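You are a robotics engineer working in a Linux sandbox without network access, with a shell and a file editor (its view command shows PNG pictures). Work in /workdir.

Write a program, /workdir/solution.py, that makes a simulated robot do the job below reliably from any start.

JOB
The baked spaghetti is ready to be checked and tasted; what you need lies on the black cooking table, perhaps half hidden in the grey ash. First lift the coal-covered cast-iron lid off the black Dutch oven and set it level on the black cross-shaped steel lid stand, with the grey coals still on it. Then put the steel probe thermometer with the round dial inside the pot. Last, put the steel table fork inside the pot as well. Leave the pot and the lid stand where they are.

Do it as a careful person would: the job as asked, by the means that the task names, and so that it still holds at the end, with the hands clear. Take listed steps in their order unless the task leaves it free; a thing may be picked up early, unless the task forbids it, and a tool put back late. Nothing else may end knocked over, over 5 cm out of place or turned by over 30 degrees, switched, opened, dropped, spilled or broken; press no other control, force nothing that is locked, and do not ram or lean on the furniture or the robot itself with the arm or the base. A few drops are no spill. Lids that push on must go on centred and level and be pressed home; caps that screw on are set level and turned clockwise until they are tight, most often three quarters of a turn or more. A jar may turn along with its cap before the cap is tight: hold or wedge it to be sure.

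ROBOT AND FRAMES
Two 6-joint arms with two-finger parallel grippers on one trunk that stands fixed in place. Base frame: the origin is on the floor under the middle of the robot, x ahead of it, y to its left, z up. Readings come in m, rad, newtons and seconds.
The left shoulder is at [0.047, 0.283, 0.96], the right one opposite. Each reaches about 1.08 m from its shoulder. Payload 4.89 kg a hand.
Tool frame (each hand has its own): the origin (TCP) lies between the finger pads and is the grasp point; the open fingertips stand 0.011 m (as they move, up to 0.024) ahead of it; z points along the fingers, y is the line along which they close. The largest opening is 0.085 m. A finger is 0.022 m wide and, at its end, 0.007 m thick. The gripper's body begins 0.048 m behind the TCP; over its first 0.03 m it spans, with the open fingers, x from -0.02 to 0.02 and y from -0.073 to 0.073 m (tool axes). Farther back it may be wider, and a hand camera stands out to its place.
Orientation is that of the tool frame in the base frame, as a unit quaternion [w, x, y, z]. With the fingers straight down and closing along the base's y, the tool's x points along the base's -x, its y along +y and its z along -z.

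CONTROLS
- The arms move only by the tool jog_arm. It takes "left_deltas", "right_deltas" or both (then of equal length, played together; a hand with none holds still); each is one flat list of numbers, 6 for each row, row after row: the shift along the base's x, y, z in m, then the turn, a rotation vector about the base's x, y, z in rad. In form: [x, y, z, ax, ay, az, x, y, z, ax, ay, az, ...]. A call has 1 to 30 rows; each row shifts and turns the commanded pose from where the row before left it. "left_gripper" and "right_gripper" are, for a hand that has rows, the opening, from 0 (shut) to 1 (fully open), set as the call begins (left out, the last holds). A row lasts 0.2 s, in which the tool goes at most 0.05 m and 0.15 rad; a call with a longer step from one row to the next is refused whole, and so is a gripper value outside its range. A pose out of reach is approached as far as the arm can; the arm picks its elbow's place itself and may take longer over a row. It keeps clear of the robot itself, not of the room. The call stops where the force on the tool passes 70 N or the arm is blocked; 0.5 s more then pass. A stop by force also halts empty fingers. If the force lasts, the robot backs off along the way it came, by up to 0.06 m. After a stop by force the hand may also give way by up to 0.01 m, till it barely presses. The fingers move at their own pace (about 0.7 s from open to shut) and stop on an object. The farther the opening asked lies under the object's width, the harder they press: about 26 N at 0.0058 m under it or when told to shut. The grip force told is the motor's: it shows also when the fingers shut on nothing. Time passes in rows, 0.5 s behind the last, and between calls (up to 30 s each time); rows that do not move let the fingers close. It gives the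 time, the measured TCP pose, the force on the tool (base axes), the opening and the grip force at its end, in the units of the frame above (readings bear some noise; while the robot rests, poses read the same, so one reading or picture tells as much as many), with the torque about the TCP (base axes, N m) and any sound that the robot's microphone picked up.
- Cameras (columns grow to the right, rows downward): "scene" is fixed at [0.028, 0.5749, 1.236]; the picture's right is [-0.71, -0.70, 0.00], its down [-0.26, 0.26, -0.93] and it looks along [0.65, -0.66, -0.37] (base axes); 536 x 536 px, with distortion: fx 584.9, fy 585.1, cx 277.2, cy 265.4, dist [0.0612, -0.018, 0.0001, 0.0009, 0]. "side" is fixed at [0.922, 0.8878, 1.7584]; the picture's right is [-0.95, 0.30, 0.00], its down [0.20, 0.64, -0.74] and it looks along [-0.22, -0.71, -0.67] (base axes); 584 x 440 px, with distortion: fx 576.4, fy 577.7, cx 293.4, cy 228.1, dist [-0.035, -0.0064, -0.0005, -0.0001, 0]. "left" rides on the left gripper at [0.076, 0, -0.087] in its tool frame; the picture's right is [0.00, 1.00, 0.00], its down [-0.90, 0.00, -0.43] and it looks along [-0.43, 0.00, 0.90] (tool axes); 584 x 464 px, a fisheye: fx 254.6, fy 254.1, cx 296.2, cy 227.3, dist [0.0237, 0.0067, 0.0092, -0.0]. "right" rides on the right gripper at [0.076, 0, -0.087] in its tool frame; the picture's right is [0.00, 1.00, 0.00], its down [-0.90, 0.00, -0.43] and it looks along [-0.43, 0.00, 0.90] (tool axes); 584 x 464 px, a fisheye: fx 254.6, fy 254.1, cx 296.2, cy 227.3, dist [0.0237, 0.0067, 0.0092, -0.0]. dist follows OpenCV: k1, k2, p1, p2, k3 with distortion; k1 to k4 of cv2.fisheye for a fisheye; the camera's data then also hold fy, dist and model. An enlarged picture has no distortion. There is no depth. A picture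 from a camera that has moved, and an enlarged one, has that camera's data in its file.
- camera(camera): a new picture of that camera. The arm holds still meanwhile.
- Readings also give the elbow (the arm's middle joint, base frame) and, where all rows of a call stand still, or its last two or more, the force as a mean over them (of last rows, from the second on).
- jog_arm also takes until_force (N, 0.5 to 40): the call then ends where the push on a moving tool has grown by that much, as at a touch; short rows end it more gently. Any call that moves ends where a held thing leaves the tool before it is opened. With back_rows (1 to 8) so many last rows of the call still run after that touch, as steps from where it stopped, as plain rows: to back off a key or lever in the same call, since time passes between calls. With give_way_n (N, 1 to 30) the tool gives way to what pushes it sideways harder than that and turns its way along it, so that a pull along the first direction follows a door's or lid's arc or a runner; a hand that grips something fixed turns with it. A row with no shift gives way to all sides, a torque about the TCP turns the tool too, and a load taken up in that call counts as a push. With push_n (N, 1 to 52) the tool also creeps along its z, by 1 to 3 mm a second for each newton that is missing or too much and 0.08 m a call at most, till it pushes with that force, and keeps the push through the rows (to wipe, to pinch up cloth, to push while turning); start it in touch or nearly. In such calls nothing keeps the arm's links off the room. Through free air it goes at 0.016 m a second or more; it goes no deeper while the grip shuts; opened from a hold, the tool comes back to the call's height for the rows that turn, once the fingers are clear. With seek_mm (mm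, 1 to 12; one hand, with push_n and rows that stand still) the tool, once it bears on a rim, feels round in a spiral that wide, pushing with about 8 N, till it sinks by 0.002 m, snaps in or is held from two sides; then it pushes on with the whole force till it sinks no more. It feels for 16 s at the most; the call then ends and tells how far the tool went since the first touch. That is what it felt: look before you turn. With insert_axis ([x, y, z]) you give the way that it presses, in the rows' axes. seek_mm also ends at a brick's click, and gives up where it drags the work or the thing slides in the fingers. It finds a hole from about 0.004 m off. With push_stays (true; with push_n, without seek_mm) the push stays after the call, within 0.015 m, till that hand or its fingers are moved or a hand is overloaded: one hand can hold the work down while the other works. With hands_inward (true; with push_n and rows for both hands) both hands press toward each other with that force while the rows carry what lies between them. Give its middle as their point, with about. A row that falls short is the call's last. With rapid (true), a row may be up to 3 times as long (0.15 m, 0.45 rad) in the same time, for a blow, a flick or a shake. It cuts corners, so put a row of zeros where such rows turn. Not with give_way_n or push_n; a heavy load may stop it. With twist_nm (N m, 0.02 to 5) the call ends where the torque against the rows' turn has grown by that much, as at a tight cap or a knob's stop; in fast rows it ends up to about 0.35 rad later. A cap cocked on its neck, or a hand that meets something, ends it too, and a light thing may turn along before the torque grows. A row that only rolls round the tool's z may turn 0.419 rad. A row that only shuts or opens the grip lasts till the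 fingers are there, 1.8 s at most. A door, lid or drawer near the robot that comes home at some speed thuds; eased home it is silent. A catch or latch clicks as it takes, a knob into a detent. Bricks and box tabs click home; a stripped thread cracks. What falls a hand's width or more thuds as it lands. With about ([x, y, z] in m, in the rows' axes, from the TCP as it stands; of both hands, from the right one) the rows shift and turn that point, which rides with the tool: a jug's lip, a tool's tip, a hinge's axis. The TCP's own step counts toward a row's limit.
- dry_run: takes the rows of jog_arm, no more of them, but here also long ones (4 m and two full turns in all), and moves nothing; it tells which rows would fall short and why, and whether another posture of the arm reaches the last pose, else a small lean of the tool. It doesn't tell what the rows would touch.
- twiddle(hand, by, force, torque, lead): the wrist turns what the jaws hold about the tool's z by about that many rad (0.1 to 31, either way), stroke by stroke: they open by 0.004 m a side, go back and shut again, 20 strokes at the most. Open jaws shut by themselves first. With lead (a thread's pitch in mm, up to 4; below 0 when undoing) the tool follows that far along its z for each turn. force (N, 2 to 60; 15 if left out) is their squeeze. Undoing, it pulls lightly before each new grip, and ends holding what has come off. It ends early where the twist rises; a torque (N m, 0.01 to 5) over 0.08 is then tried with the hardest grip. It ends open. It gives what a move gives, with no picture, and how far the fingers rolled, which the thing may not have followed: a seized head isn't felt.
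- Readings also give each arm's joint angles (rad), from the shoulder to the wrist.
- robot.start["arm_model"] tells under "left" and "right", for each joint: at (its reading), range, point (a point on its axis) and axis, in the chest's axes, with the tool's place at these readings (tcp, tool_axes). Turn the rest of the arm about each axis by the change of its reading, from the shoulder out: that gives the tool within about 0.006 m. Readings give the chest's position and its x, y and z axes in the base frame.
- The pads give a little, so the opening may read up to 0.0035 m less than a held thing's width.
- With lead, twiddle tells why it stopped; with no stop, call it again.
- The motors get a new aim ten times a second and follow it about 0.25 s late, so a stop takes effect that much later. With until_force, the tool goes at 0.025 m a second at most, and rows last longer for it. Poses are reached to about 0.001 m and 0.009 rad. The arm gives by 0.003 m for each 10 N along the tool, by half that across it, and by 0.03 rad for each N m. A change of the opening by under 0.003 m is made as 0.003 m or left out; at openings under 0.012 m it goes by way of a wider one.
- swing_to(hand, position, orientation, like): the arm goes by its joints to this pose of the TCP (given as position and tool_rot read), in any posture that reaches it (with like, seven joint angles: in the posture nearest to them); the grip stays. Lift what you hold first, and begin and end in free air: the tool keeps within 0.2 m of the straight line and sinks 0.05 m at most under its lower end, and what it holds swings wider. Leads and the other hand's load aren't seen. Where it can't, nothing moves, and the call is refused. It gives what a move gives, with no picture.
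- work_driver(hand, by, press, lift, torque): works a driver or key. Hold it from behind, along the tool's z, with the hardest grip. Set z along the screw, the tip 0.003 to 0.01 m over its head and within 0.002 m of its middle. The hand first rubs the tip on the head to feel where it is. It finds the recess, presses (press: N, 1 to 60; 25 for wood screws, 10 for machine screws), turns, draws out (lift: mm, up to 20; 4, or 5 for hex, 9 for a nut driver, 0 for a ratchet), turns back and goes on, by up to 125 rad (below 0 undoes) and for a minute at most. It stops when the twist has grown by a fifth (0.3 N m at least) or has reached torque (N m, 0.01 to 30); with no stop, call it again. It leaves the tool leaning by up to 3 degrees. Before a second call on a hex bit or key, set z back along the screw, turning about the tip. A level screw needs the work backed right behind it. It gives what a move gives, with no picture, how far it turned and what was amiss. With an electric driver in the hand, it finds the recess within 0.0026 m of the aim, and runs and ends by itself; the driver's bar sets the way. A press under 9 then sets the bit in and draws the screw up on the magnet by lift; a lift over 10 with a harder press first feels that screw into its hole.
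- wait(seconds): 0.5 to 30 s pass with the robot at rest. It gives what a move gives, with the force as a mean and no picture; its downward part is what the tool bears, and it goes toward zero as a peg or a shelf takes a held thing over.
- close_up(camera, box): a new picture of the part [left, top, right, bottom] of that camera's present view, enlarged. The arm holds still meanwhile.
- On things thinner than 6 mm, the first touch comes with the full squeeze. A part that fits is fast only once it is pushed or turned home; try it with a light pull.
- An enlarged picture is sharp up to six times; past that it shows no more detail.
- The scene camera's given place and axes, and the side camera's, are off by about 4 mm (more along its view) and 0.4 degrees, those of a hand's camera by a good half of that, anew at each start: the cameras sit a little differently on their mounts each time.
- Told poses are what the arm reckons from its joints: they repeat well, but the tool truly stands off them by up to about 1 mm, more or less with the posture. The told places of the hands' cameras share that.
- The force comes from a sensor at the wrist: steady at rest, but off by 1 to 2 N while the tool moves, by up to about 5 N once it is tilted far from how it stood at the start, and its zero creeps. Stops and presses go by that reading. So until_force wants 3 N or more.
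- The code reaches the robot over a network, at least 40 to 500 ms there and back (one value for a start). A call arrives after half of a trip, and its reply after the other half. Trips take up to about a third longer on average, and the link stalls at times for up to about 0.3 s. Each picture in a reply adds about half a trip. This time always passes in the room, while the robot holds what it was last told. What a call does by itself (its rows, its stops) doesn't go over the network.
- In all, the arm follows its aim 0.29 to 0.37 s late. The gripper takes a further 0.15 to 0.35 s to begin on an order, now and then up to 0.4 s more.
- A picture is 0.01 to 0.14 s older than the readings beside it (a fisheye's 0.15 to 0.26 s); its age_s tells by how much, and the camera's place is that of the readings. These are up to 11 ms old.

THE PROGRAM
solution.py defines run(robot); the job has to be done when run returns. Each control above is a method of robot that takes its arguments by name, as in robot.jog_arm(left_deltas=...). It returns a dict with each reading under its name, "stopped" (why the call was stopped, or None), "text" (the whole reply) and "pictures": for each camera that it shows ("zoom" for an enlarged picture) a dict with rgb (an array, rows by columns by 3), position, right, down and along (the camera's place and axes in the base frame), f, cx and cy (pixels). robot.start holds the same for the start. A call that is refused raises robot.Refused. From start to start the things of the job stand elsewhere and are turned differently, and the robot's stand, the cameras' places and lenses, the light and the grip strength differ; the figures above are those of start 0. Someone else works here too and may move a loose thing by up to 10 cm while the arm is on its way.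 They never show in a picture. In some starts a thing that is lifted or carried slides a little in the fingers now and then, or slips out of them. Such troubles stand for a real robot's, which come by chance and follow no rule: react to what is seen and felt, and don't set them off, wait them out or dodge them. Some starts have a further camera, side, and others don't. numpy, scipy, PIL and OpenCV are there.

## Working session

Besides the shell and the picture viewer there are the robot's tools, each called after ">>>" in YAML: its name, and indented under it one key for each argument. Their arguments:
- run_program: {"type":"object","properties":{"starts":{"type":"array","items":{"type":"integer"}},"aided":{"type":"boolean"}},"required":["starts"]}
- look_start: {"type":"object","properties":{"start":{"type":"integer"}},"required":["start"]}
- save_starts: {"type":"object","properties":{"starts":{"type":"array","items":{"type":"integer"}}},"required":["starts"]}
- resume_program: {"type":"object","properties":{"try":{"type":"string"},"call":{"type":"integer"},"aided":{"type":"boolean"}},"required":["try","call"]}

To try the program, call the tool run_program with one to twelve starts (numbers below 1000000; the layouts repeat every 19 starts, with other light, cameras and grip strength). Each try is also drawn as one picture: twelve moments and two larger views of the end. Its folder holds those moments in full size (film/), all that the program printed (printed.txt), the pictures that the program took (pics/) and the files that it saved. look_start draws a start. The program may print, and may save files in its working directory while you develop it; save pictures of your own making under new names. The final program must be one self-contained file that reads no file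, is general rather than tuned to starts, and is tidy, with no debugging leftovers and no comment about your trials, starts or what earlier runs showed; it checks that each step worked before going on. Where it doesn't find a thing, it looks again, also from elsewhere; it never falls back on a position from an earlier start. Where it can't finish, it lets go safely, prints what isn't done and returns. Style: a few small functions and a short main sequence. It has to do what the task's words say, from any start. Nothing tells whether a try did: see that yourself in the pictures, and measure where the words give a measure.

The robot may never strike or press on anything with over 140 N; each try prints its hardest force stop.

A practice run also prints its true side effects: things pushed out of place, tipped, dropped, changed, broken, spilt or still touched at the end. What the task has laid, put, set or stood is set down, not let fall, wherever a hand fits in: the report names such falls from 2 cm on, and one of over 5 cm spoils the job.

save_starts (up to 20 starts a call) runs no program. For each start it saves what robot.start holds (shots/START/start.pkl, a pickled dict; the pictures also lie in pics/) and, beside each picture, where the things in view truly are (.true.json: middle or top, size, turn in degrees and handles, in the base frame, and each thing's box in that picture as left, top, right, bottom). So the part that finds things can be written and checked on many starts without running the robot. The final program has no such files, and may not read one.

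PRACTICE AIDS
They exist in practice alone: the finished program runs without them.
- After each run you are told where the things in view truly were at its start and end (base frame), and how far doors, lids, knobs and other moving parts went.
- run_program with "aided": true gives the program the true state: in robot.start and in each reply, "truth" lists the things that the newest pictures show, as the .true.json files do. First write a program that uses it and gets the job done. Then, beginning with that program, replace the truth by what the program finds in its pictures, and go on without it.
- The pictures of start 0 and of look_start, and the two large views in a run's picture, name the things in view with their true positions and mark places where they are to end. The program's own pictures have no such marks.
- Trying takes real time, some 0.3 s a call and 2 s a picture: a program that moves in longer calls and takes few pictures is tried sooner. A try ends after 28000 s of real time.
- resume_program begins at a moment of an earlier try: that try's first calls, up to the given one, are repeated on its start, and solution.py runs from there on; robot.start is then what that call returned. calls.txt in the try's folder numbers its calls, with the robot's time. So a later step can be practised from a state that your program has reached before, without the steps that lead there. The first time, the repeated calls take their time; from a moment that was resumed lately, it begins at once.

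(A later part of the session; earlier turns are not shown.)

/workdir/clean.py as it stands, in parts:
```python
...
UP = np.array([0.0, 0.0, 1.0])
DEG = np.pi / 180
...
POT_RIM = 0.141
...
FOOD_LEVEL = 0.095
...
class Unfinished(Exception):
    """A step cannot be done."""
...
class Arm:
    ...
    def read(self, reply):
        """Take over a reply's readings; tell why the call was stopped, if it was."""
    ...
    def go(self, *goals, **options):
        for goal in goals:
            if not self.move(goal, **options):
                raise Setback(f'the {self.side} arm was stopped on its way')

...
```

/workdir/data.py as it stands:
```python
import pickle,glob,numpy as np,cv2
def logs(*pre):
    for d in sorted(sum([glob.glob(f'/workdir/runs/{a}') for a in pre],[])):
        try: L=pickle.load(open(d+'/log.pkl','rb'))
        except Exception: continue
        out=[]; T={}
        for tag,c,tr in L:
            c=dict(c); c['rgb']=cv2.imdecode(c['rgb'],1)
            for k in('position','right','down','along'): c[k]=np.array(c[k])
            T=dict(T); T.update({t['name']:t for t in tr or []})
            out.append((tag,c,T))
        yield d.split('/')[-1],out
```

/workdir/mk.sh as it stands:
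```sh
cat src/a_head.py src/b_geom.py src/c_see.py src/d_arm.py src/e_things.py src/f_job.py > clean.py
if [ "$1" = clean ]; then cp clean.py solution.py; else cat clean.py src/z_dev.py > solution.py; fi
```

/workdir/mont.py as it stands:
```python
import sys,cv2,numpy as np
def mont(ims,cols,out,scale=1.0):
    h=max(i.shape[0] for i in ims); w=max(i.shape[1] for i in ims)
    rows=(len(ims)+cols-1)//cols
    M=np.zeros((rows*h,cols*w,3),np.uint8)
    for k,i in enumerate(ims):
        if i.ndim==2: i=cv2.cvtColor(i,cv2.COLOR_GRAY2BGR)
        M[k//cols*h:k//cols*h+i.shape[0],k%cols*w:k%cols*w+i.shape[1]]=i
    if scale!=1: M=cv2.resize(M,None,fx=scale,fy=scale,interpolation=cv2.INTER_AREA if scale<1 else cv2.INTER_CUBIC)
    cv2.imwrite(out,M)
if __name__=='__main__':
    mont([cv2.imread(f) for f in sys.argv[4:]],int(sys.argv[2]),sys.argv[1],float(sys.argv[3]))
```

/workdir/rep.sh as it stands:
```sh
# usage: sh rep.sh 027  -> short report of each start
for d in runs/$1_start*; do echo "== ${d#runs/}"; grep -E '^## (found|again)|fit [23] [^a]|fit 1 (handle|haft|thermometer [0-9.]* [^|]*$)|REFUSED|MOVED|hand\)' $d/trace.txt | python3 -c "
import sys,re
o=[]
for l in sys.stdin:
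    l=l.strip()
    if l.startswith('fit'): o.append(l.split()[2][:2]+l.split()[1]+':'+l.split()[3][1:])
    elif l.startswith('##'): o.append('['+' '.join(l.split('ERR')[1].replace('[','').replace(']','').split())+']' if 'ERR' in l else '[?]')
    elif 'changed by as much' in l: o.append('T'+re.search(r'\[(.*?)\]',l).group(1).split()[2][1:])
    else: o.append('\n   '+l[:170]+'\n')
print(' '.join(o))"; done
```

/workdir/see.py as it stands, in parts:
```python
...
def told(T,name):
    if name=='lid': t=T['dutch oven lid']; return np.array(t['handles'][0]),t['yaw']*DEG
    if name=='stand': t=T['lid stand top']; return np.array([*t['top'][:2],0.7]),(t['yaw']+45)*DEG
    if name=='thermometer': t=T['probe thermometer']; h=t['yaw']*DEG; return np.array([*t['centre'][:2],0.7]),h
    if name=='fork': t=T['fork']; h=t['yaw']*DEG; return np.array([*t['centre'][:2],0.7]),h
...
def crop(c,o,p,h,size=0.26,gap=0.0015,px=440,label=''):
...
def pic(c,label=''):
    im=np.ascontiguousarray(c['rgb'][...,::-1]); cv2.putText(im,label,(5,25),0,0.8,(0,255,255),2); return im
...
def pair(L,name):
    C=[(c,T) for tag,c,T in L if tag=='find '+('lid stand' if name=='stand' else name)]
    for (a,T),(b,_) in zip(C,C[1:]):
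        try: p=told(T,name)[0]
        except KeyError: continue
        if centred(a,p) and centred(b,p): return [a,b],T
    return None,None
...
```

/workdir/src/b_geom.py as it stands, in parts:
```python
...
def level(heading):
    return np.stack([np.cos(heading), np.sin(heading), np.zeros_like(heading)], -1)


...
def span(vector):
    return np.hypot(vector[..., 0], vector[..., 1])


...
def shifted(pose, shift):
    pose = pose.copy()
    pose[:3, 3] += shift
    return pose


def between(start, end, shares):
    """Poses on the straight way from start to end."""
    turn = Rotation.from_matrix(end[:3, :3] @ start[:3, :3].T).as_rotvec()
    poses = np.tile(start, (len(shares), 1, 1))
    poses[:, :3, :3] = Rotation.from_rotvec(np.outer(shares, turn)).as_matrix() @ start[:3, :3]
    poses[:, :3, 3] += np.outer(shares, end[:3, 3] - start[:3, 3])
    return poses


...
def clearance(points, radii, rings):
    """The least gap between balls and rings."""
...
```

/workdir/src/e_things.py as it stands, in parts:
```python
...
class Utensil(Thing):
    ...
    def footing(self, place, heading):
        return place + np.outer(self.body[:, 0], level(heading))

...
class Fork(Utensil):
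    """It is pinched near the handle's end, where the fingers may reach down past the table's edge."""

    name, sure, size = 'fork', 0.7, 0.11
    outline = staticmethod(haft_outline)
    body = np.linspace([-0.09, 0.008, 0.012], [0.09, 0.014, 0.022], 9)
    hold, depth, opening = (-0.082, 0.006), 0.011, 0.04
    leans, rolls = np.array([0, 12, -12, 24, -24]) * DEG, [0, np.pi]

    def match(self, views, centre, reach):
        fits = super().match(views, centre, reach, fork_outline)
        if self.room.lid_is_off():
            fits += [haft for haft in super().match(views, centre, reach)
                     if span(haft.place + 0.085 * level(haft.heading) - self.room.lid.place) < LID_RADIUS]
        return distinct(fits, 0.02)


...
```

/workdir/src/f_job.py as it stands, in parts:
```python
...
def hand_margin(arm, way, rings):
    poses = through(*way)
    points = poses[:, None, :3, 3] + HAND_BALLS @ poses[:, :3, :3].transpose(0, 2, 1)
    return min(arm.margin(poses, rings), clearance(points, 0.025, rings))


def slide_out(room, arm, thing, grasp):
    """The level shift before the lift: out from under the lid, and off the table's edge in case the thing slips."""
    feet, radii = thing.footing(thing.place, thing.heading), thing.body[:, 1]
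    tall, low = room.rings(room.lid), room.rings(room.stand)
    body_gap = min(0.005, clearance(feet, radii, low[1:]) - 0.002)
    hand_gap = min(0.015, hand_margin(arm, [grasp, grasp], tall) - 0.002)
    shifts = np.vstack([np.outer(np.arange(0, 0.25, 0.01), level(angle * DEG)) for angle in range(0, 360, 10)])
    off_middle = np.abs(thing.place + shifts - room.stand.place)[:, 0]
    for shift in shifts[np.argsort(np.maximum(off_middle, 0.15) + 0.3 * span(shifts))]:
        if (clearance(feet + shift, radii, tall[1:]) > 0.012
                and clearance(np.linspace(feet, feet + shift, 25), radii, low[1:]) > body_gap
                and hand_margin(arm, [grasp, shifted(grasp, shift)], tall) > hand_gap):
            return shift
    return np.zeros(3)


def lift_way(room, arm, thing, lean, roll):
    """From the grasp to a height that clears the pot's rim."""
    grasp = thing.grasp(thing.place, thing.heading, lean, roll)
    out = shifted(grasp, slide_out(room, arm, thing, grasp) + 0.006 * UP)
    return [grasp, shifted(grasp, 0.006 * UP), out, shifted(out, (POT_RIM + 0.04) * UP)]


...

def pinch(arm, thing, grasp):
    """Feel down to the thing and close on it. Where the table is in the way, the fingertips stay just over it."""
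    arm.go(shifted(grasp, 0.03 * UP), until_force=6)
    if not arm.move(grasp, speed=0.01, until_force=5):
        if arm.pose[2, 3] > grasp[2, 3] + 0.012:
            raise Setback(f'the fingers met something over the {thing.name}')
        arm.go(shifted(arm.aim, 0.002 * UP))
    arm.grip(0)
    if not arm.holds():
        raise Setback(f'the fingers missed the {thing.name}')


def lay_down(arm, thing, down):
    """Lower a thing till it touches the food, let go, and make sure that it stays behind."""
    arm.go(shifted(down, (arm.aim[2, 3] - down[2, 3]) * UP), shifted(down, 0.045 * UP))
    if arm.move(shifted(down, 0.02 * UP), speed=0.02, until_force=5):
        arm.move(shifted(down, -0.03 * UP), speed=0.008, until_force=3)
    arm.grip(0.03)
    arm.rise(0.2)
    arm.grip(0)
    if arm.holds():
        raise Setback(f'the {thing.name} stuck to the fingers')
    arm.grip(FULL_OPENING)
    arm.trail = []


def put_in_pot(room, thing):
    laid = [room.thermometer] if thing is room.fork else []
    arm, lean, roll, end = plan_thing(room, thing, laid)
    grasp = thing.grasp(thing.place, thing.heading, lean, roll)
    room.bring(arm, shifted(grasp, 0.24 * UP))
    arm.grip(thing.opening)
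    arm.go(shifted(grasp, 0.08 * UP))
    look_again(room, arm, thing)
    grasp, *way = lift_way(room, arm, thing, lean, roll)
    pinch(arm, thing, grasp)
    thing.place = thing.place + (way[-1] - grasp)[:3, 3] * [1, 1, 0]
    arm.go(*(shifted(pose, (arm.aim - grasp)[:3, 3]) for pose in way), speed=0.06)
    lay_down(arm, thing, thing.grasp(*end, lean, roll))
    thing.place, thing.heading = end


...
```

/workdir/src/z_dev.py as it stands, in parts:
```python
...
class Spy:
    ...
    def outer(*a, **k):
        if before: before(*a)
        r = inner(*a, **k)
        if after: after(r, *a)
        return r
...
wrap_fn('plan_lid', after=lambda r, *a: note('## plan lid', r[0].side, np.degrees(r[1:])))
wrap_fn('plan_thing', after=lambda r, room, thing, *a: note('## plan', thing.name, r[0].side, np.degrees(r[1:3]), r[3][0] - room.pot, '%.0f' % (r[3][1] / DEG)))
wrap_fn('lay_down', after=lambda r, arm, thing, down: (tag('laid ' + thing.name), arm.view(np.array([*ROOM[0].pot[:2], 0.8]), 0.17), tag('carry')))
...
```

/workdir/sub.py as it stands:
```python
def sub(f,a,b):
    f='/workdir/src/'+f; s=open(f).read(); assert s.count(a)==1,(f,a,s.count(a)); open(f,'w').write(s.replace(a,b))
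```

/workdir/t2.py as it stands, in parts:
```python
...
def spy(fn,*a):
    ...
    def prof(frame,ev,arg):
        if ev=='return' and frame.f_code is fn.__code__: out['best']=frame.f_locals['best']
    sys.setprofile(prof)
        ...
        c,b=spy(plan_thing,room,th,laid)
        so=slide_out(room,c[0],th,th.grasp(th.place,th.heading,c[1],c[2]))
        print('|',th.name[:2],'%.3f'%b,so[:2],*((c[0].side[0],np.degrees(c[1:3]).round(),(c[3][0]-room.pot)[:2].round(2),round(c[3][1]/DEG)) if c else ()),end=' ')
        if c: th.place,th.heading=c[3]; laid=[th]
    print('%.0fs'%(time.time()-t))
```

```bash
cd /workdir; python3 - <<'E'
from sub import sub
s=open('src/f_job.py').read()
a=s.index('def slide_out'); b=s.index('def pinch')
s=s[:a]+'''def lift_way(grasp, slide):
    """From the grasp just off the table, along the slide, and up to clear the pot's rim."""
    return [shifted(grasp, shift) for shift in (0.006 * UP, slide + 0.006 * UP, slide + (POT_RIM + 0.045) * UP)]


def plan_slide(room, arm, thing, grasp):
    """The cost and the shift of the level slide that brings a thing out from under the lid before its lift.

    It ends as far from the table's edge as may be, so that a thing that slips is not lost.
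    """
    feet, radii = thing.footing(thing.place, thing.heading), thing.body[:, 1]
    tall, low = room.rings(room.lid), room.rings(room.stand)
    body_gap = min(0.005, clearance(feet, radii, low[1:]) - 0.002)
    hand_gap = min(0.008, hand_margin(arm, [grasp, grasp], tall) - 0.002)
    slides = np.vstack([np.outer(np.arange(0, 0.25, 0.01), level(angle * DEG)) for angle in range(0, 360, 10)])
    costs = 0.3 * np.maximum(np.abs(thing.place + slides - room.stand.place)[:, 0] - 0.15, 0) + 0.05 * span(slides)
    for cost, slide in sorted(zip(costs, slides), key=lambda pair: pair[0]) if hand_gap > -0.02 else []:
        if (clearance(feet + slide, radii, tall[1:]) > 0.012
                and clearance(np.linspace(feet, feet + slide, 25), radii, low[1:]) > body_gap
                and hand_margin(arm, lift_way(grasp, slide), tall) > hand_gap):
            return cost - hand_gap, slide
    return np.inf, None


def plan_thing(room, thing, laid):
    """Choose the arm, the grip, the way up, and where and how turned the thing is to lie in the pot."""
    least, choice = 0.06, None
    rings = room.rings(room.lid) + [ring for other in laid for ring in other.rings()[:2]]
    spots = [room.pot + out * level(angle * DEG) + FOOD_LEVEL * UP for out in (0.035, 0.065) for angle in range(0, 360, 30)]
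    for arm, lean, roll in product(room.arms, thing.leans, thing.rolls):
        grasp = thing.grasp(thing.place, thing.heading, lean, roll)
        at_table, slide = plan_slide(room, arm, thing, grasp)
        for turn, spot in product(sorted(np.arange(-150, 151, 15) * DEG, key=abs), spots):
            cost = at_table + 0.02 * abs(lean - thing.leans[0]) + 0.003 * abs(turn)
            if cost >= least:
                break
            end = spot, thing.heading + turn
            space = min(0.018, clearance(thing.footing(*end), thing.body[:, 1], rings))
            if cost + 0.018 - space < least:
                way, down = lift_way(grasp, slide), thing.grasp(*end, lean, roll)
                space = min(space, hand_margin(arm, [way[-1], level_with(down, way[-1]), down], rings))
                if space > -0.012 and cost + 0.018 - space < least:
                    least, choice = cost + 0.018 - space, (arm, lean, roll, way, end)
    if choice is None:
        raise Unfinished(f'neither arm can bring the {thing.name} to the pot')
    return choice


'''+s[b:]
open('src/f_job.py','w').write(s)
sub('b_geom.py','def between(','''def level_with(pose, other):
    return shifted(pose, (other[2, 3] - pose[2, 3]) * UP)


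def between(''')
sub('f_job.py',"arm.go(shifted(down, (arm.aim[2, 3] - down[2, 3]) * UP), shifted","arm.go(level_with(down, arm.aim), shifted")
sub('f_job.py',"    arm, lean, roll, end = plan_thing","    arm, lean, roll, way, end = plan_thing")
sub('f_job.py','''    grasp, *way = lift_way(room, arm, thing, lean, roll)
    pinch(arm, thing, grasp)
    thing.place = thing.place + (way[-1] - grasp)[:3, 3] * [1, 1, 0]
    arm.go(*(shifted(pose, (arm.aim - grasp)[:3, 3]) for pose in way), speed=0.06)
''','''    pinch(arm, thing, thing.grasp(thing.place, thing.heading, lean, roll))
    thing.place = thing.place + (way[1] - way[0])[:3, 3]
    just_off = shifted(arm.aim, 0.006 * UP)
    arm.go(just_off, level_with(way[1], just_off), way[2], speed=0.06)
''')
sub('e_things.py',"np.array([0, 12, -12, 24, -24]) * DEG","np.array([0, 12, -12, 20, 28, -24]) * DEG")
sub('z_dev.py',"r[3][0] - room.pot, '%.0f' % (r[3][1] / DEG)","(r[3][1] - r[3][0])[:2, 3], r[4][0] - room.pot, '%.0f' % (r[4][1] / DEG)")
s=open('t2.py').read()
s=s.replace("frame.f_locals['best']","frame.f_locals.get('best',frame.f_locals.get('least'))").replace("so=slide_out(room,c[0],th,th.grasp(th.place,th.heading,c[1],c[2]))","so=(c[3][1]-c[3][0])[:,3]; mg=hand_margin(c[0],c[3]+[level_with(th.grasp(*c[4],*c[1:3]),c[3][2]),th.grasp(*c[4],*c[1:3])],room.rings(room.lid))").replace("c[3][0]-room.pot","c[4][0]-room.pot").replace("c[3][1]/DEG","c[4][1]/DEG").replace("th.heading=c[3]","th.heading=c[4]").replace("'%.3f'%b,so","'%.3f m%.3f'%(b,mg),so")
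open('t2.py','w').write(s)
E
sh mk.sh; python3 t2.py 2>&1 | cut -d'|' -f2,3
```

```text
 th 0.007 m0.008 [0.017 0.047] l [-11. -90.] [-0.06  0.  ] -90 | fo 0.009 m0.015 [0.026 0.148] r [12.  0.] [0.04 0.  ] 45 2s
 th -0.005 m0.017 [0.05 0.  ] l [-11. -90.] [0.03 0.02] -90 | fo 0.002 m0.012 [0.026 0.148] l [0. 0.] [ 0.02 -0.03] 0 1s
 th -0.005 m0.017 [0.05 0.  ] r [-11. -90.] [0.04 0.  ] -90 | fo 0.022 m0.003 [0.026 0.148] l [12.  0.] [-0.03 -0.02] -60 4s
 th -0.005 m0.014 [0.049 0.009] r [-11. -90.] [0.04 0.  ] -90 | fo 0.002 m0.013 [0.026 0.148] r [0. 0.] [ 0.02 -0.03] 0 2s
 th -0.005 m0.017 [0.05 0.  ] r [-11. -90.] [0.04 0.  ] -90 | fo 0.019 m0.017 [-0.024  0.138] r [ 20. 180.] [ 0.02 -0.03] -30 4s
 th -0.005 m0.014 [0.049 0.009] r [-11. -90.] [0.04 0.  ] -90 | fo 0.007 m0.015 [0.026 0.148] l [12.  0.] [ 0.02 -0.03] -15 2s
 th -0.005 m0.017 [0.05 0.  ] r [-11. -90.] [0.04 0.  ] -90 | fo 0.019 m0.017 [-0.024  0.138] r [ 20. 180.] [ 0.02 -0.03] -30 5s
 th -0.005 m0.017 [0.05 0.  ] r [-11. -90.] [0.04 0.  ] -90 | fo 0.010 m0.017 [0.026 0.148] r [ 20. 180.] [ 0.02 -0.03] -30 3s
 th 0.010 m0.020 [ 0.01  -0.059] r [-11. -90.] [0.04 0.  ] -90 | fo -0.006 m0.025 [0.026 0.031] r [0. 0.] [ 0.02 -0.03] 0 5s
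 th -0.005 m0.017 [0.05 0.  ] r [-11. -90.] [0.   0.04] -90 | fo 0.006 m0.015 [0.026 0.148] r [12.  0.] [ 0.03 -0.02] 0 5s
 th 0.003 m0.019 [0.019 0.023] r [-11. -90.] [-0.06  0.  ] -90 | fo 0.028 m-0.006 [0.026 0.148] l [12.  0.] [-0.02 -0.03] 0 3s
 th -0.005 m0.017 [0.05 0.  ] r [-11. -90.] [0.04 0.  ] -90 | fo 0.004 m0.023 [0.026 0.148] r [ 12. 180.] [ 0.02 -0.03] -15 2s
 th -0.005 m0.017 [0.05 0.  ] r [-11. -90.] [0.04 0.  ] -90 | fo 0.019 m0.017 [-0.024  0.138] r [ 20. 180.] [ 0.02 -0.03] -30 4s
 th -0.005 m0.017 [0.05 0.  ] r [-11. -90.] [0.04 0.  ] -90 | fo 0.004 m0.013 [0.026 0.148] l [0. 0.] [ 0.   -0.03] -30 2s
 th -0.002 m0.017 [0.038 0.014] r [-11. -90.] [0.04 0.  ] -90 | fo 0.004 m0.023 [0.026 0.148] r [ 12. 180.] [ 0.02 -0.03] -15 2s
 th -0.005 m0.017 [0.05 0.  ] r [-11. -90.] [0.04 0.  ] -90 | fo 0.002 m0.013 [0.026 0.148] r [0. 0.] [ 0.02 -0.03] 0 2s
 th -0.005 m0.017 [0.05 0.  ] r [-11. -90.] [0.04 0.  ] -90 | fo 0.005 m0.013 [0.   0.15] r [0. 0.] [ 0.02 -0.03] 0 4s
 th -0.005 m0.017 [0.05 0.  ] r [-11. -90.] [0.04 0.  ] -90 | fo 0.007 m0.015 [0.026 0.148] l [12.  0.] [ 0.02 -0.03] -15 2s
 th -0.005 m0.017 [0.05 0.  ] r [-11. -90.] [0.04 0.  ] -90 | fo 0.008 m0.015 [0.026 0.148] l [12.  0.] [ 0.   -0.03] -30 3s
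```

>>> run_program:
  starts: [72,66,73,74,75,76,78,80,81,82,86,87]
  aided: true

```text
start 72: the program ran to its end; ended at 293 s after 116 calls; force stops 0; side effects: none; picture: runs/028_start72/film.png
truly, at the start (base frame, m): dutch oven lid middle [0.663, -0.401, 0.863], turned -167.0 degrees; lid stand top top [0.72, 0.11, 0.737], turned -135.0 degrees; probe thermometer middle [0.52, -0.121, 0.714], turned -90.0 degrees; dutch oven middle [0.663, -0.399, 0.777], turned -167.0 degrees; fork middle [0.56, 0.155, 0.71], turned 0.0 degrees; ashed coal middle [0.593, -0.413, 0.861], turned -64.0 degrees; ashed coal middle [0.617, -0.368, 0.858], turned -80.0 degrees; ashed coal middle [0.572, -0.315, 0.86], turned -92.0 degrees; ashed coal middle [0.537, -0.358, 0.858], turned 168.0 degrees; ashed coal middle [0.627, -0.315, 0.859], turned -126.0 degrees; ashed coal middle [0.535, -0.413, 0.856], turned -48.0 degrees; ashed coal middle [0.679, -0.337, 0.86], turned 79.0 degrees; ashed coal middle [0.552, -0.466, 0.862], turned 89.0 degrees; ashed coal middle [0.631, -0.463, 0.861], turned 47.0 degrees; ashed coal middle [0.66, -0.273, 0.858], turned -17.0 degrees; ashed coal middle [0.597, -0.509, 0.86], turned 10.0 degrees
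truly, at the end (base frame, m): dutch oven lid middle [0.705, 0.114, 0.761], turned -152.0 degrees; lid stand top top [0.72, 0.11, 0.737], turned -135.0 degrees; probe thermometer middle [0.707, -0.401, 0.806], turned -94.0 degrees; dutch oven middle [0.663, -0.399, 0.777], turned -167.0 degrees; fork middle [0.682, -0.432, 0.806], turned 0.0 degrees
truly, parts that move: thermometer needle turns from -83 (shut) to 186 (open) degrees: -0.6 at the start, -0.6 to -0.6 on the way, -0.6 at the end; wire bail turns from 0 (shut) to 90 (open) degrees: -0 at the start, -0 to -0 on the way, -0 at the end
Done: lid on its stand
Done: thermometer in the pot
Done: fork in the pot

start 66: the program ran to its end; ended at 280 s after 113 calls; force stops 0; side effects: none; picture: runs/028_start66/film.png
truly, at the start (base frame, m): dutch oven lid middle [0.933, -0.405, 0.863], turned -89.0 degrees; lid stand top top [0.92, 0.06, 0.737], turned -135.0 degrees; probe thermometer middle [0.72, -0.171, 0.714], turned -90.0 degrees; dutch oven middle [0.933, -0.405, 0.777], turned -89.0 degrees; fork middle [0.76, 0.105, 0.71], turned 0.0 degrees; ashed coal middle [0.808, -0.381, 0.858], turned 61.0 degrees; ashed coal middle [0.834, -0.329, 0.856], turned -109.0 degrees; ashed coal middle [0.842, -0.422, 0.859], turned -48.0 degrees; ashed coal middle [0.867, -0.289, 0.862], turned 2.0 degrees; ashed coal middle [0.832, -0.477, 0.86], turned -14.0 degrees; ashed coal middle [0.874, -0.376, 0.86], turned 157.0 degrees; ashed coal middle [0.892, -0.443, 0.858], turned -2.0 degrees; ashed coal middle [0.917, -0.277, 0.857], turned -61.0 degrees; ashed coal middle [0.866, -0.519, 0.858], turned -114.0 degrees; ashed coal middle [0.925, -0.328, 0.86], turned 106.0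 degrees
truly, at the end (base frame, m): dutch oven lid middle [0.911, 0.06, 0.761], turned -59.0 degrees; lid stand top top [0.92, 0.06, 0.737], turned -135.0 degrees; probe thermometer middle [0.932, -0.367, 0.808], turned -91.0 degrees; dutch oven middle [0.933, -0.405, 0.777], turned -89.0 degrees; fork middle [0.965, -0.423, 0.805], turned 1.0 degrees
truly, parts that move: thermometer needle turns from -83 (shut) to 186 (open) degrees: -0.6 at the start, -0.6 to 26.9 on the way, 26.9 at the end; wire bail turns from 0 (shut) to 90 (open) degrees: -0 at the start, -0 to -0 on the way, -0 at the end
Done: lid on its stand
Done: thermometer in the pot
Done: fork in the pot

start 73: the program ran to its end; ended at 432 s after 166 calls; force stops 0; side effects: none; picture: runs/028_start73/film.png
truly, at the start (base frame, m): dutch oven lid middle [0.793, -0.4, 0.863], turned 175.0 degrees; lid stand top top [0.82, 0.11, 0.737], turned -135.0 degrees; probe thermometer middle [0.62, -0.121, 0.714], turned -90.0 degrees; dutch oven middle [0.794, -0.399, 0.777], turned 175.0 degrees; fork middle [0.66, 0.155, 0.71], turned 0.0 degrees; ashed coal middle [0.687, -0.322, 0.858], turned 150.0 degrees; ashed coal middle [0.668, -0.374, 0.856], turned -66.0 degrees; ashed coal middle [0.668, -0.429, 0.862], turned 72.0 degrees; ashed coal middle [0.733, -0.291, 0.86], turned -110.0 degrees; ashed coal middle [0.723, -0.391, 0.861], turned -81.0 degrees; ashed coal middle [0.76, -0.355, 0.858], turned -97.0 degrees; ashed coal middle [0.698, -0.483, 0.86], turned -8.0 degrees; ashed coal middle [0.786, -0.307, 0.859], turned -144.0 degrees; ashed coal middle [0.744, -0.45, 0.861], turned 30.0 degrees
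truly, at the end (base frame, m): dutch oven lid middle [0.809, 0.108, 0.761], turned -135.0 degrees; lid stand top top [0.82, 0.11, 0.737], turned -135.0 degrees; probe thermometer middle [0.823, -0.402, 0.805], turned -90.0 degrees; dutch oven middle [0.794, -0.399, 0.777], turned 175.0 degrees; fork middle [0.66, 0.155, 0.71], turned 0.0 degrees
truly, parts that move: thermometer needle turns from -83 (shut) to 186 (open) degrees: -0.6 at the start, -0.6 to -0.6 on the way, -0.6 at the end; wire bail turns from 0 (shut) to 90 (open) degrees: -0 at the start, -0 to -0 on the way, -0 at the end
Done: lid on its stand
Done: thermometer in the pot
Trying again, as the fork is not where it was.
Trying again, as the fork is not where it was.
Trying again, as the fork is not where it was.
Trying again, as the fork is not where it was.
Not done: fork in the pot (every attempt at the fork failed)

start 74: the program ran to its end; ended at 278 s after 114 calls; force stops 0; side effects: none; picture: runs/028_start74/film.png
truly, at the start (base frame, m): dutch oven lid middle [0.685, -0.325, 0.863], turned 175.0 degrees; lid stand top top [0.72, 0.21, 0.737], turned -135.0 degrees; probe thermometer middle [0.52, -0.021, 0.714], turned -90.0 degrees; dutch oven middle [0.686, -0.323, 0.777], turned 175.0 degrees; fork middle [0.56, 0.255, 0.71], turned 0.0 degrees; ashed coal middle [0.615, -0.314, 0.861], turned -82.0 degrees; ashed coal middle [0.56, -0.296, 0.856], turned -67.0 degrees; ashed coal middle [0.56, -0.352, 0.862], turned 71.0 degrees; ashed coal middle [0.58, -0.245, 0.858], turned 149.0 degrees; ashed coal middle [0.652, -0.279, 0.858], turned -98.0 degrees; ashed coal middle [0.626, -0.215, 0.86], turned -110.0 degrees; ashed coal middle [0.636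, -0.373, 0.861], turned 29.0 degrees; ashed coal middle [0.589, -0.406, 0.86], turned -8.0 degrees; ashed coal middle [0.678, -0.231, 0.859], turned -145.0 degrees; ashed coal middle [0.721, -0.269, 0.86], turned 60.0 degrees; ashed coal middle [0.727, -0.364, 0.858], turned 121.0 degrees
truly, at the end (base frame, m): dutch oven lid middle [0.707, 0.207, 0.761], turned 175.0 degrees; lid stand top top [0.72, 0.21, 0.737], turned -135.0 degrees; probe thermometer middle [0.717, -0.326, 0.806], turned -89.0 degrees; dutch oven middle [0.686, -0.323, 0.777], turned 175.0 degrees; fork middle [0.705, -0.357, 0.806], turned -14.0 degrees
truly, parts that move: thermometer needle turns from -83 (shut) to 186 (open) degrees: -0.6 at the start, -0.6 to 27 on the way, 27 at the end; wire bail turns from 0 (shut) to 90 (open) degrees: -0 at the start, -0 to -0 on the way, -0 at the end
Done: lid on its stand
Done: thermometer in the pot
Done: fork in the pot

start 75: the program ran to its end; ended at 293 s after 115 calls; force stops 0; side effects: none; picture: runs/028_start75/film.png
truly, at the start (base frame, m): dutch oven lid middle [0.725, -0.325, 0.863], turned 179.0 degrees; lid stand top top [0.77, 0.21, 0.737], turned -135.0 degrees; probe thermometer middle [0.57, -0.021, 0.714], turned -90.0 degrees; dutch oven middle [0.726, -0.323, 0.777], turned 179.0 degrees; fork middle [0.61, 0.255, 0.71], turned 0.0 degrees; ashed coal middle [0.613, -0.254, 0.858], turned 154.0 degrees; ashed coal middle [0.598, -0.307, 0.856], turned -62.0 degrees; ashed coal middle [0.603, -0.362, 0.862], turned 76.0 degrees; ashed coal middle [0.657, -0.22, 0.86], turned -106.0 degrees; ashed coal middle [0.654, -0.32, 0.861], turned -77.0 degrees; ashed coal middle [0.689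, -0.282, 0.858], turned -93.0 degrees; ashed coal middle [0.711, -0.232, 0.859], turned -140.0 degrees; ashed coal middle [0.637, -0.414, 0.86], turned -3.0 degrees; ashed coal middle [0.68, -0.378, 0.861], turned 34.0 degrees; ashed coal middle [0.756, -0.266, 0.86], turned 65.0 degrees; ashed coal middle [0.753, -0.199, 0.858], turned -31.0 degrees
truly, at the end (base frame, m): dutch oven lid middle [0.756, 0.216, 0.761], turned -155.0 degrees; lid stand top top [0.77, 0.21, 0.737], turned -135.0 degrees; probe thermometer middle [0.754, -0.324, 0.805], turned -87.0 degrees; dutch oven middle [0.726, -0.323, 0.777], turned 179.0 degrees; fork middle [0.727, -0.36, 0.806], turned -30.0 degrees
truly, parts that move: thermometer needle turns from -83 (shut) to 186 (open) degrees: -0.6 at the start, -0.6 to 26.6 on the way, 26.6 at the end; wire bail turns from 0 (shut) to 90 (open) degrees: -0 at the start, -0 to -0 on the way, -0 at the end
Done: lid on its stand
Done: thermometer in the pot
Done: fork in the pot

start 76: the program ran to its end; ended at 301 s after 115 calls; force stops 0; side effects: none; picture: runs/028_start76/film.png
truly, at the start (base frame, m): dutch oven lid middle [0.78, -0.179, 0.863], turned 91.0 degrees; lid stand top top [0.77, 0.16, 0.737], turned -135.0 degrees; probe thermometer middle [0.57, -0.071, 0.714], turned -90.0 degrees; dutch oven middle [0.782, -0.18, 0.777], turned 91.0 degrees; fork middle [0.61, 0.205, 0.71], turned 0.0 degrees; ashed coal middle [0.65, -0.204, 0.857], turned -106.0 degrees; ashed coal middle [0.689, -0.27, 0.857], turned 163.0 degrees; ashed coal middle [0.696, -0.214, 0.861], turned -76.0 degrees; ashed coal middle [0.657, -0.152, 0.857], turned 153.0 degrees; ashed coal middle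 [0.738, -0.301, 0.86], turned -164.0 degrees; wire bail middle [0.687, -0.18, 0.835], turned to -0.0 degrees (shut 0.0, open 90.0); ashed coal middle [0.746, -0.225, 0.858], turned 38.0 degrees; ashed coal middle [0.726, -0.136, 0.861], turned -54.0 degrees; ashed coal middle [0.688, -0.094, 0.86], turned -92.0 degrees; ashed coal middle [0.789, -0.256, 0.86], turned -74.0 degrees; ashed coal middle [0.797, -0.307, 0.857], turned 120.0 degrees
truly, at the end (base frame, m): dutch oven lid middle [0.758, 0.164, 0.761], turned -156.0 degrees; lid stand top top [0.77, 0.16, 0.737], turned -135.0 degrees; probe thermometer middle [0.757, -0.178, 0.824], turned -102.0 degrees; dutch oven middle [0.782, -0.18, 0.777], turned 91.0 degrees; fork middle [0.818, -0.177, 0.804], turned 45.0 degrees
truly, parts that move: wire bail turns from 0 (shut) to 90 (open) degrees: -0 at the start, -0 to -0 on the way, -0 at the end; thermometer needle turns from -83 (shut) to 186 (open) degrees: -0.6 at the start, -0.6 to 28.9 on the way, 28.9 at the end
Done: lid on its stand
Done: thermometer in the pot
Done: fork in the pot

start 78: the program ran to its end; ended at 274 s after 112 calls; force stops 0; side effects: none; picture: runs/028_start78/film.png
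truly, at the start (base frame, m): dutch oven lid middle [0.831, -0.273, 0.863], turned 180.0 degrees; lid stand top top [0.87, 0.21, 0.737], turned -135.0 degrees; probe thermometer middle [0.67, -0.021, 0.714], turned -90.0 degrees; dutch oven middle [0.832, -0.271, 0.777], turned 180.0 degrees; fork middle [0.71, 0.255, 0.71], turned 0.0 degrees; ashed coal middle [0.704, -0.256, 0.856], turned -61.0 degrees; ashed coal middle [0.719, -0.203, 0.858], turned 155.0 degrees; ashed coal middle [0.709, -0.311, 0.862], turned 76.0 degrees; ashed coal middle [0.76, -0.269, 0.861], turned -77.0 degrees; ashed coal middle [0.762, -0.169, 0.86], turned -105.0 degrees; ashed coal middle [0.743, -0.363, 0.86], turned -3.0 degrees; ashed coal middle [0.794, -0.23, 0.858], turned -93.0 degrees; ashed coal middle [0.786, -0.326, 0.861], turned 34.0 degrees; ashed coal middle [0.816, -0.181, 0.859], turned -139.0 degrees; ashed coal middle [0.8, -0.395, 0.857], turned -118.0 degrees; ashed coal middle [0.861, -0.214, 0.86], turned 65.0 degrees
truly, at the end (base frame, m): dutch oven lid middle [0.863, 0.212, 0.761], turned 120.0 degrees; lid stand top top [0.87, 0.21, 0.737], turned -135.0 degrees; probe thermometer middle [0.861, -0.272, 0.806], turned -86.0 degrees; dutch oven middle [0.832, -0.271, 0.777], turned 180.0 degrees; fork middle [0.8, -0.295, 0.803], turned -63.0 degrees
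truly, parts that move: thermometer needle turns from -83 (shut) to 186 (open) degrees: -0.6 at the start, -0.6 to 27.1 on the way, 26.7 at the end; wire bail turns from 0 (shut) to 90 (open) degrees: -0 at the start, -0 to -0 on the way, -0 at the end
Done: lid on its stand
Done: thermometer in the pot
Done: fork in the pot

start 80: the program ran to its end; ended at 442 s after 172 calls; force stops 0; side effects: none; picture: runs/028_start80/film.png
truly, at the start (base frame, m): dutch oven lid middle [0.886, -0.323, 0.865], turned 93.0 degrees; lid stand top top [0.87, 0.16, 0.737], turned -135.0 degrees; probe thermometer middle [0.67, -0.071, 0.714], turned -90.0 degrees; dutch oven middle [0.887, -0.324, 0.777], turned 93.0 degrees; fork middle [0.71, 0.205, 0.71], turned 0.0 degrees; ashed coal middle [0.762, -0.301, 0.858], turned 157.0 degrees; ashed coal middle [0.755, -0.353, 0.858], turned -104.0 degrees; ashed coal middle [0.792, -0.241, 0.861], turned -90.0 degrees; ashed coal middle [0.804, -0.361, 0.862], turned -72.0 degrees; wire bail middle [0.792, -0.327, 0.835], turned to -0.0 degrees (shut 0.0, open 90.0); ashed coal middle [0.831, -0.282, 0.863], turned -53.0 degrees; ashed coal middle [0.799, -0.416, 0.857], turned 164.0 degrees; ashed coal middle [0.841, -0.204, 0.863], turned -10.0 degrees; ashed coal middle [0.854, -0.371, 0.86], turned 40.0 degrees; ashed coal middle [0.848, -0.446, 0.861], turned -162.0 degrees; ashed coal middle [0.886, -0.252, 0.863], turned -163.0 degrees
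truly, at the end (base frame, m): dutch oven lid middle [0.86, 0.164, 0.761], turned 118.0 degrees; lid stand top top [0.87, 0.16, 0.737], turned -135.0 degrees; probe thermometer middle [0.917, -0.324, 0.806], turned -84.0 degrees; dutch oven middle [0.887, -0.324, 0.777], turned 93.0 degrees; fork middle [0.71, 0.205, 0.71], turned 0.0 degrees
truly, parts that move: wire bail turns from 0 (shut) to 90 (open) degrees: -0 at the start, -0 to -0 on the way, -0 at the end; thermometer needle turns from -83 (shut) to 186 (open) degrees: -0.6 at the start, -0.6 to -0.6 on the way, -0.6 at the end
Done: lid on its stand
Done: thermometer in the pot
Trying again, as the fork is not where it was.
Trying again, as the fork is not where it was.
Trying again, as the fork is not where it was.
Trying again, as the fork is not where it was.
Not done: fork in the pot (every attempt at the fork failed)

start 81: the program ran to its end; ended at 305 s after 113 calls; force stops 0; side effects: none; picture: runs/028_start81/film.png
truly, at the start (base frame, m): dutch oven lid middle [0.748, -0.274, 0.863], turned 2.0 degrees; lid stand top top [0.82, 0.21, 0.737], turned -135.0 degrees; probe thermometer middle [0.62, -0.021, 0.714], turned -90.0 degrees; dutch oven middle [0.747, -0.275, 0.777], turned 2.0 degrees; fork middle [0.66, 0.255, 0.71], turned 0.0 degrees; ashed coal middle [0.626, -0.233, 0.86], turned 107.0 degrees; ashed coal middle [0.62, -0.292, 0.857], turned 30.0 degrees; ashed coal middle [0.632, -0.342, 0.862], turned 93.0 degrees; ashed coal middle [0.656, -0.183, 0.857], turned 73.0 degrees; ashed coal middle [0.671, -0.283, 0.86], turned -163.0 degrees; ashed coal middle [0.701, -0.24, 0.858], turned -52.0 degrees; ashed coal middle [0.712, -0.19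, 0.861], turned -165.0 degrees; ashed coal middle [0.673, -0.375, 0.856], turned -18.0 degrees; ashed coal middle [0.72, -0.333, 0.86], turned -112.0 degrees; ashed coal middle [0.721, -0.144, 0.857], turned 165.0 degrees; ashed coal middle [0.726, -0.4, 0.858], turned 152.0 degrees
truly, at the end (base frame, m): dutch oven lid middle [0.807, 0.209, 0.761], turned 1.0 degrees; lid stand top top [0.82, 0.21, 0.737], turned -135.0 degrees; probe thermometer middle [0.789, -0.278, 0.802], turned -86.0 degrees; dutch oven middle [0.747, -0.275, 0.777], turned 2.0 degrees; fork middle [0.766, -0.304, 0.807], turned -15.0 degrees
truly, parts that move: wire bail turns from 0 (shut) to 90 (open) degrees: -0 at the start, -0 to -0 on the way, -0 at the end; thermometer needle turns from -83 (shut) to 186 (open) degrees: -0.6 at the start, -0.6 to -0.6 on the way, -0.6 at the end
Done: lid on its stand
Done: thermometer in the pot
Done: fork in the pot

start 82: the program ran to its end; ended at 377 s after 158 calls; force stops 0; side effects: none; picture: runs/028_start82/film.png
truly, at the start (base frame, m): dutch oven lid middle [0.82, -0.371, 0.863], turned -180.0 degrees; lid stand top top [0.87, 0.16, 0.737], turned -135.0 degrees; probe thermometer middle [0.67, -0.071, 0.714], turned -90.0 degrees; dutch oven middle [0.821, -0.369, 0.777], turned -180.0 degrees; fork middle [0.71, 0.205, 0.71], turned 0.0 degrees; ashed coal middle [0.708, -0.301, 0.858], turned 155.0 degrees; ashed coal middle [0.693, -0.355, 0.856], turned -61.0 degrees; ashed coal middle [0.751, -0.267, 0.86], turned -105.0 degrees; ashed coal middle [0.698, -0.41, 0.862], turned 77.0 degrees; ashed coal middle [0.749, -0.367, 0.861], turned -76.0 degrees; ashed coal middle [0.783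, -0.329, 0.858], turned -92.0 degrees; ashed coal middle [0.805, -0.279, 0.859], turned -139.0 degrees
truly, at the end (base frame, m): dutch oven lid middle [0.862, 0.163, 0.761], turned 121.0 degrees; lid stand top top [0.87, 0.16, 0.737], turned -135.0 degrees; probe thermometer middle [0.849, -0.369, 0.806], turned -86.0 degrees; dutch oven middle [0.821, -0.369, 0.777], turned -180.0 degrees; fork middle [0.71, 0.205, 0.71], turned 0.0 degrees
truly, parts that move: thermometer needle turns from -83 (shut) to 186 (open) degrees: -0.6 at the start, -0.6 to 27 on the way, 27 at the end; wire bail turns from 0 (shut) to 90 (open) degrees: -0 at the start, -0 to -0 on the way, -0 at the end
Done: lid on its stand
Done: thermometer in the pot
Trying again, as the fork is not where it was.
Trying again, as the fork is not where it was.
Trying again, as the fork is not where it was.
Trying again, as the fork is not where it was.
Not done: fork in the pot (every attempt at the fork failed)

start 86: the program ran to its end; ended at 283 s after 120 calls; force stops 0; side effects: none; picture: runs/028_start86/film.png
truly, at the start (base frame, m): dutch oven lid middle [0.939, -0.088, 0.868], turned -90.0 degrees; lid stand top top [0.92, 0.26, 0.737], turned -135.0 degrees; probe thermometer middle [0.72, 0.029, 0.714], turned -90.0 degrees; dutch oven middle [0.937, -0.087, 0.777], turned -90.0 degrees; fork middle [0.761, 0.305, 0.71], turned 0.0 degrees; ashed coal middle [0.807, -0.059, 0.859], turned 61.0 degrees; ashed coal middle [0.837, -0.159, 0.862], turned -14.0 degrees; ashed coal middle [0.848, -0.103, 0.861], turned -50.0 degrees; ashed coal middle [0.87, -0.201, 0.861], turned -115.0 degrees; ashed coal middle [0.84, -0.01, 0.858], turned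 -110.0 degrees; ashed coal middle [0.88, -0.058, 0.863], turned 155.0 degrees; ashed coal middle [0.897, -0.125, 0.862], turned -3.0 degrees
truly, at the end (base frame, m): dutch oven lid middle [0.911, 0.259, 0.761], turned -90.0 degrees; lid stand top top [0.92, 0.26, 0.737], turned -135.0 degrees; probe thermometer middle [0.858, -0.047, 0.806], turned -77.0 degrees; dutch oven middle [0.937, -0.087, 0.777], turned -90.0 degrees; fork middle [0.923, -0.121, 0.804], turned 1.0 degrees
truly, parts that move: thermometer needle turns from -83 (shut) to 186 (open) degrees: -0.6 at the start, -0.6 to 26.7 on the way, 26.7 at the end; wire bail turns from 0 (shut) to 90 (open) degrees: -0 at the start, -0 to -0 on the way, -0 at the end
Done: lid on its stand
Done: thermometer in the pot
Done: fork in the pot

start 87: the program ran to its end; ended at 322 s after 115 calls; force stops 0; side effects: none; picture: runs/028_start87/film.png
truly, at the start (base frame, m): dutch oven lid middle [0.756, -0.323, 0.863], turned -3.0 degrees; lid stand top top [0.77, 0.16, 0.737], turned -135.0 degrees; probe thermometer middle [0.57, -0.071, 0.714], turned -90.0 degrees; dutch oven middle [0.755, -0.324, 0.777], turned -3.0 degrees; fork middle [0.61, 0.205, 0.71], turned 0.0 degrees; ashed coal middle [0.638, -0.272, 0.86], turned 102.0 degrees; ashed coal middle [0.627, -0.331, 0.857], turned 26.0 degrees; ashed coal middle [0.672, -0.225, 0.857], turned 69.0 degrees; ashed coal middle [0.678, -0.326, 0.86], turned -168.0 degrees; ashed coal middle [0.635, -0.382, 0.862], turned 89.0 degrees; ashed coal middle [0.712, -0.285, 0.858], turned -56.0 degrees; ashed coal middle [0.727, -0.236, 0.861], turned -170.0 degrees; ashed coal middle [0.74, -0.191, 0.857],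 turned 160.0 degrees; ashed coal middle [0.723, -0.38, 0.86], turned -117.0 degrees; ashed coal middle [0.673, -0.418, 0.856], turned -23.0 degrees; wire bail middle [0.762, -0.229, 0.835], turned to -0.0 degrees (shut 0.0, open 90.0)
truly, at the end (base frame, m): dutch oven lid middle [0.76, 0.159, 0.761], turned 47.0 degrees; lid stand top top [0.77, 0.16, 0.737], turned -135.0 degrees; probe thermometer middle [0.789, -0.326, 0.803], turned -84.0 degrees; dutch oven middle [0.755, -0.324, 0.777], turned -3.0 degrees; fork middle [0.774, -0.351, 0.805], turned -2.0 degrees
truly, parts that move: wire bail turns from 0 (shut) to 90 (open) degrees: -0 at the start, -0 to -0 on the way, -0 at the end; thermometer needle turns from -83 (shut) to 186 (open) degrees: -0.6 at the start, -0.6 to -0.6 on the way, -0.6 at the end
Done: lid on its stand
Done: thermometer in the pot
Done: fork in the pot
```

```bash
cd /workdir; sh rep.sh 028 | cut -c1-420 | sed 's/.*T\.8[4-9][0-9]//' ; grep -h "plan fork" runs/028_start{73,80,82,87}/trace.txt | uniq; cat > t15.py <<'E'
from see import *
ims=[]
for name,L in logs('028_start73','028_start80','028_start87','028_start76'):
    c,T=[(c,T) for tag,c,T in L if tag=='near fork'][0]; p,h=told(T,'fork')
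    ims.append(crop(c,haft_outline,p-.0*level(h),h,label=name,px=400))
for name,L in logs('028_start72','028_start76','028_start86','028_start87'):
    c,T=[(c,T) for tag,c,T in L if tag=='laid fork'][0]
    ims.append(cv2.resize(pic(c,name),(400,400),interpolation=cv2.INTER_AREA))
mont(ims,4,'v/a.png')
E
python3 t15.py
```

```text
== 028_start66
 ha1:.89 [-2. 2. 0. 2.3] T.819
== 028_start72
ha2:.83 [-0.6 0.4 -1.5 -0.2] th2:.96 [0. -1. 0. -0.5] fo2:.70 [2. -1. 0. 0.0] st2:.77 [-2. 1. 0. 0.0] ha1:.79 ha3:.72 [-0.1 0.4 -3. -0.2] ha2:.87 [-1.6 -0.7 -3.5 -0.1] th1:.90 [-1. -1. 0. 0.6] T.85 ha1:.88 [-0. 3. 0. 2.3] T.817
== 028_start73
 ha1:.41 fo2:.66 ha2:.92 [-0. -1. 0. -1.1] ha1:.41 fo2:.65 ha2:.92 [-0. -1. 0. -1.1] ha1:.44 fo2:.65 ha2:.91 [-0. -1. 0. -1.1] ha1:.43 fo2:.65 ha2:.91 [-0. -1. 0. -1.1]
== 028_start74
 ha1:.82 [-3. 3. 0. 2.3] T.816
== 028_start75
 ha1:.83 [-3. 4. 0. 3.4] T.815
== 028_start76
 ha1:.84 [-4. 4. 0. 2.3] T.811
== 028_start78
 ha1:.91 [-3. 1. 0. 1.1] T.812
== 028_start80
 ha1:.38 fo2:.65 ha2:.86 [2. -1. 0. -1.1] ha1:.38 fo2:.63 ha2:.84 [2. 0. 0. 0.0] ha1:.39 fo2:.64 ha2:.84 [2. 0. 0. 0.0] ha1:.37 fo2:.62 ha2:.84 [2. 0. 0. 0.0]
== 028_start81
 ha1:.90 [-4. 3. 0. 2.3] T.816
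== 028_start82
 ha1:.38 fo2:.70 ha2:.94 [0. 0. 0. 0.0] ha1:.49 fo2:.70 ha2:.93 [0. -1. 0. -1.1] ha1:.40 fo2:.70 ha2:.93 [0. -1. 0. -1.1] ha1:.42 fo2:.70 ha2:.93 [0. -1. 0. -1.1]
== 028_start86
 ha1:.87 [-4. 2. 0. 2.3] T.814
== 028_start87
 ha1:.90 [1. 1. 0. 1.1] T.821
## plan fork right [ 12. 180.] [0.026 0.148] [ 0.    -0.035  0.095] -30
## plan fork right [ 12. 180.] [0.028 0.158] [ 0.    -0.035  0.095] -31
## plan fork right [ 20. 180.] [-0.024  0.138] [ 0.017 -0.03   0.095] -30
## plan fork right [ 20. 180.] [-0.026  0.148] [ 0.017 -0.03   0.095] -31
## plan fork right [ 20. 180.] [-0.024  0.138] [ 0.017 -0.03   0.095] -30
## plan fork right [ 20. 180.] [-0.024  0.138] [ 0.017 -0.03   0.095] -31
## plan fork right [0. 0.] [0.   0.14] [ 0.017 -0.03   0.095] 0
```

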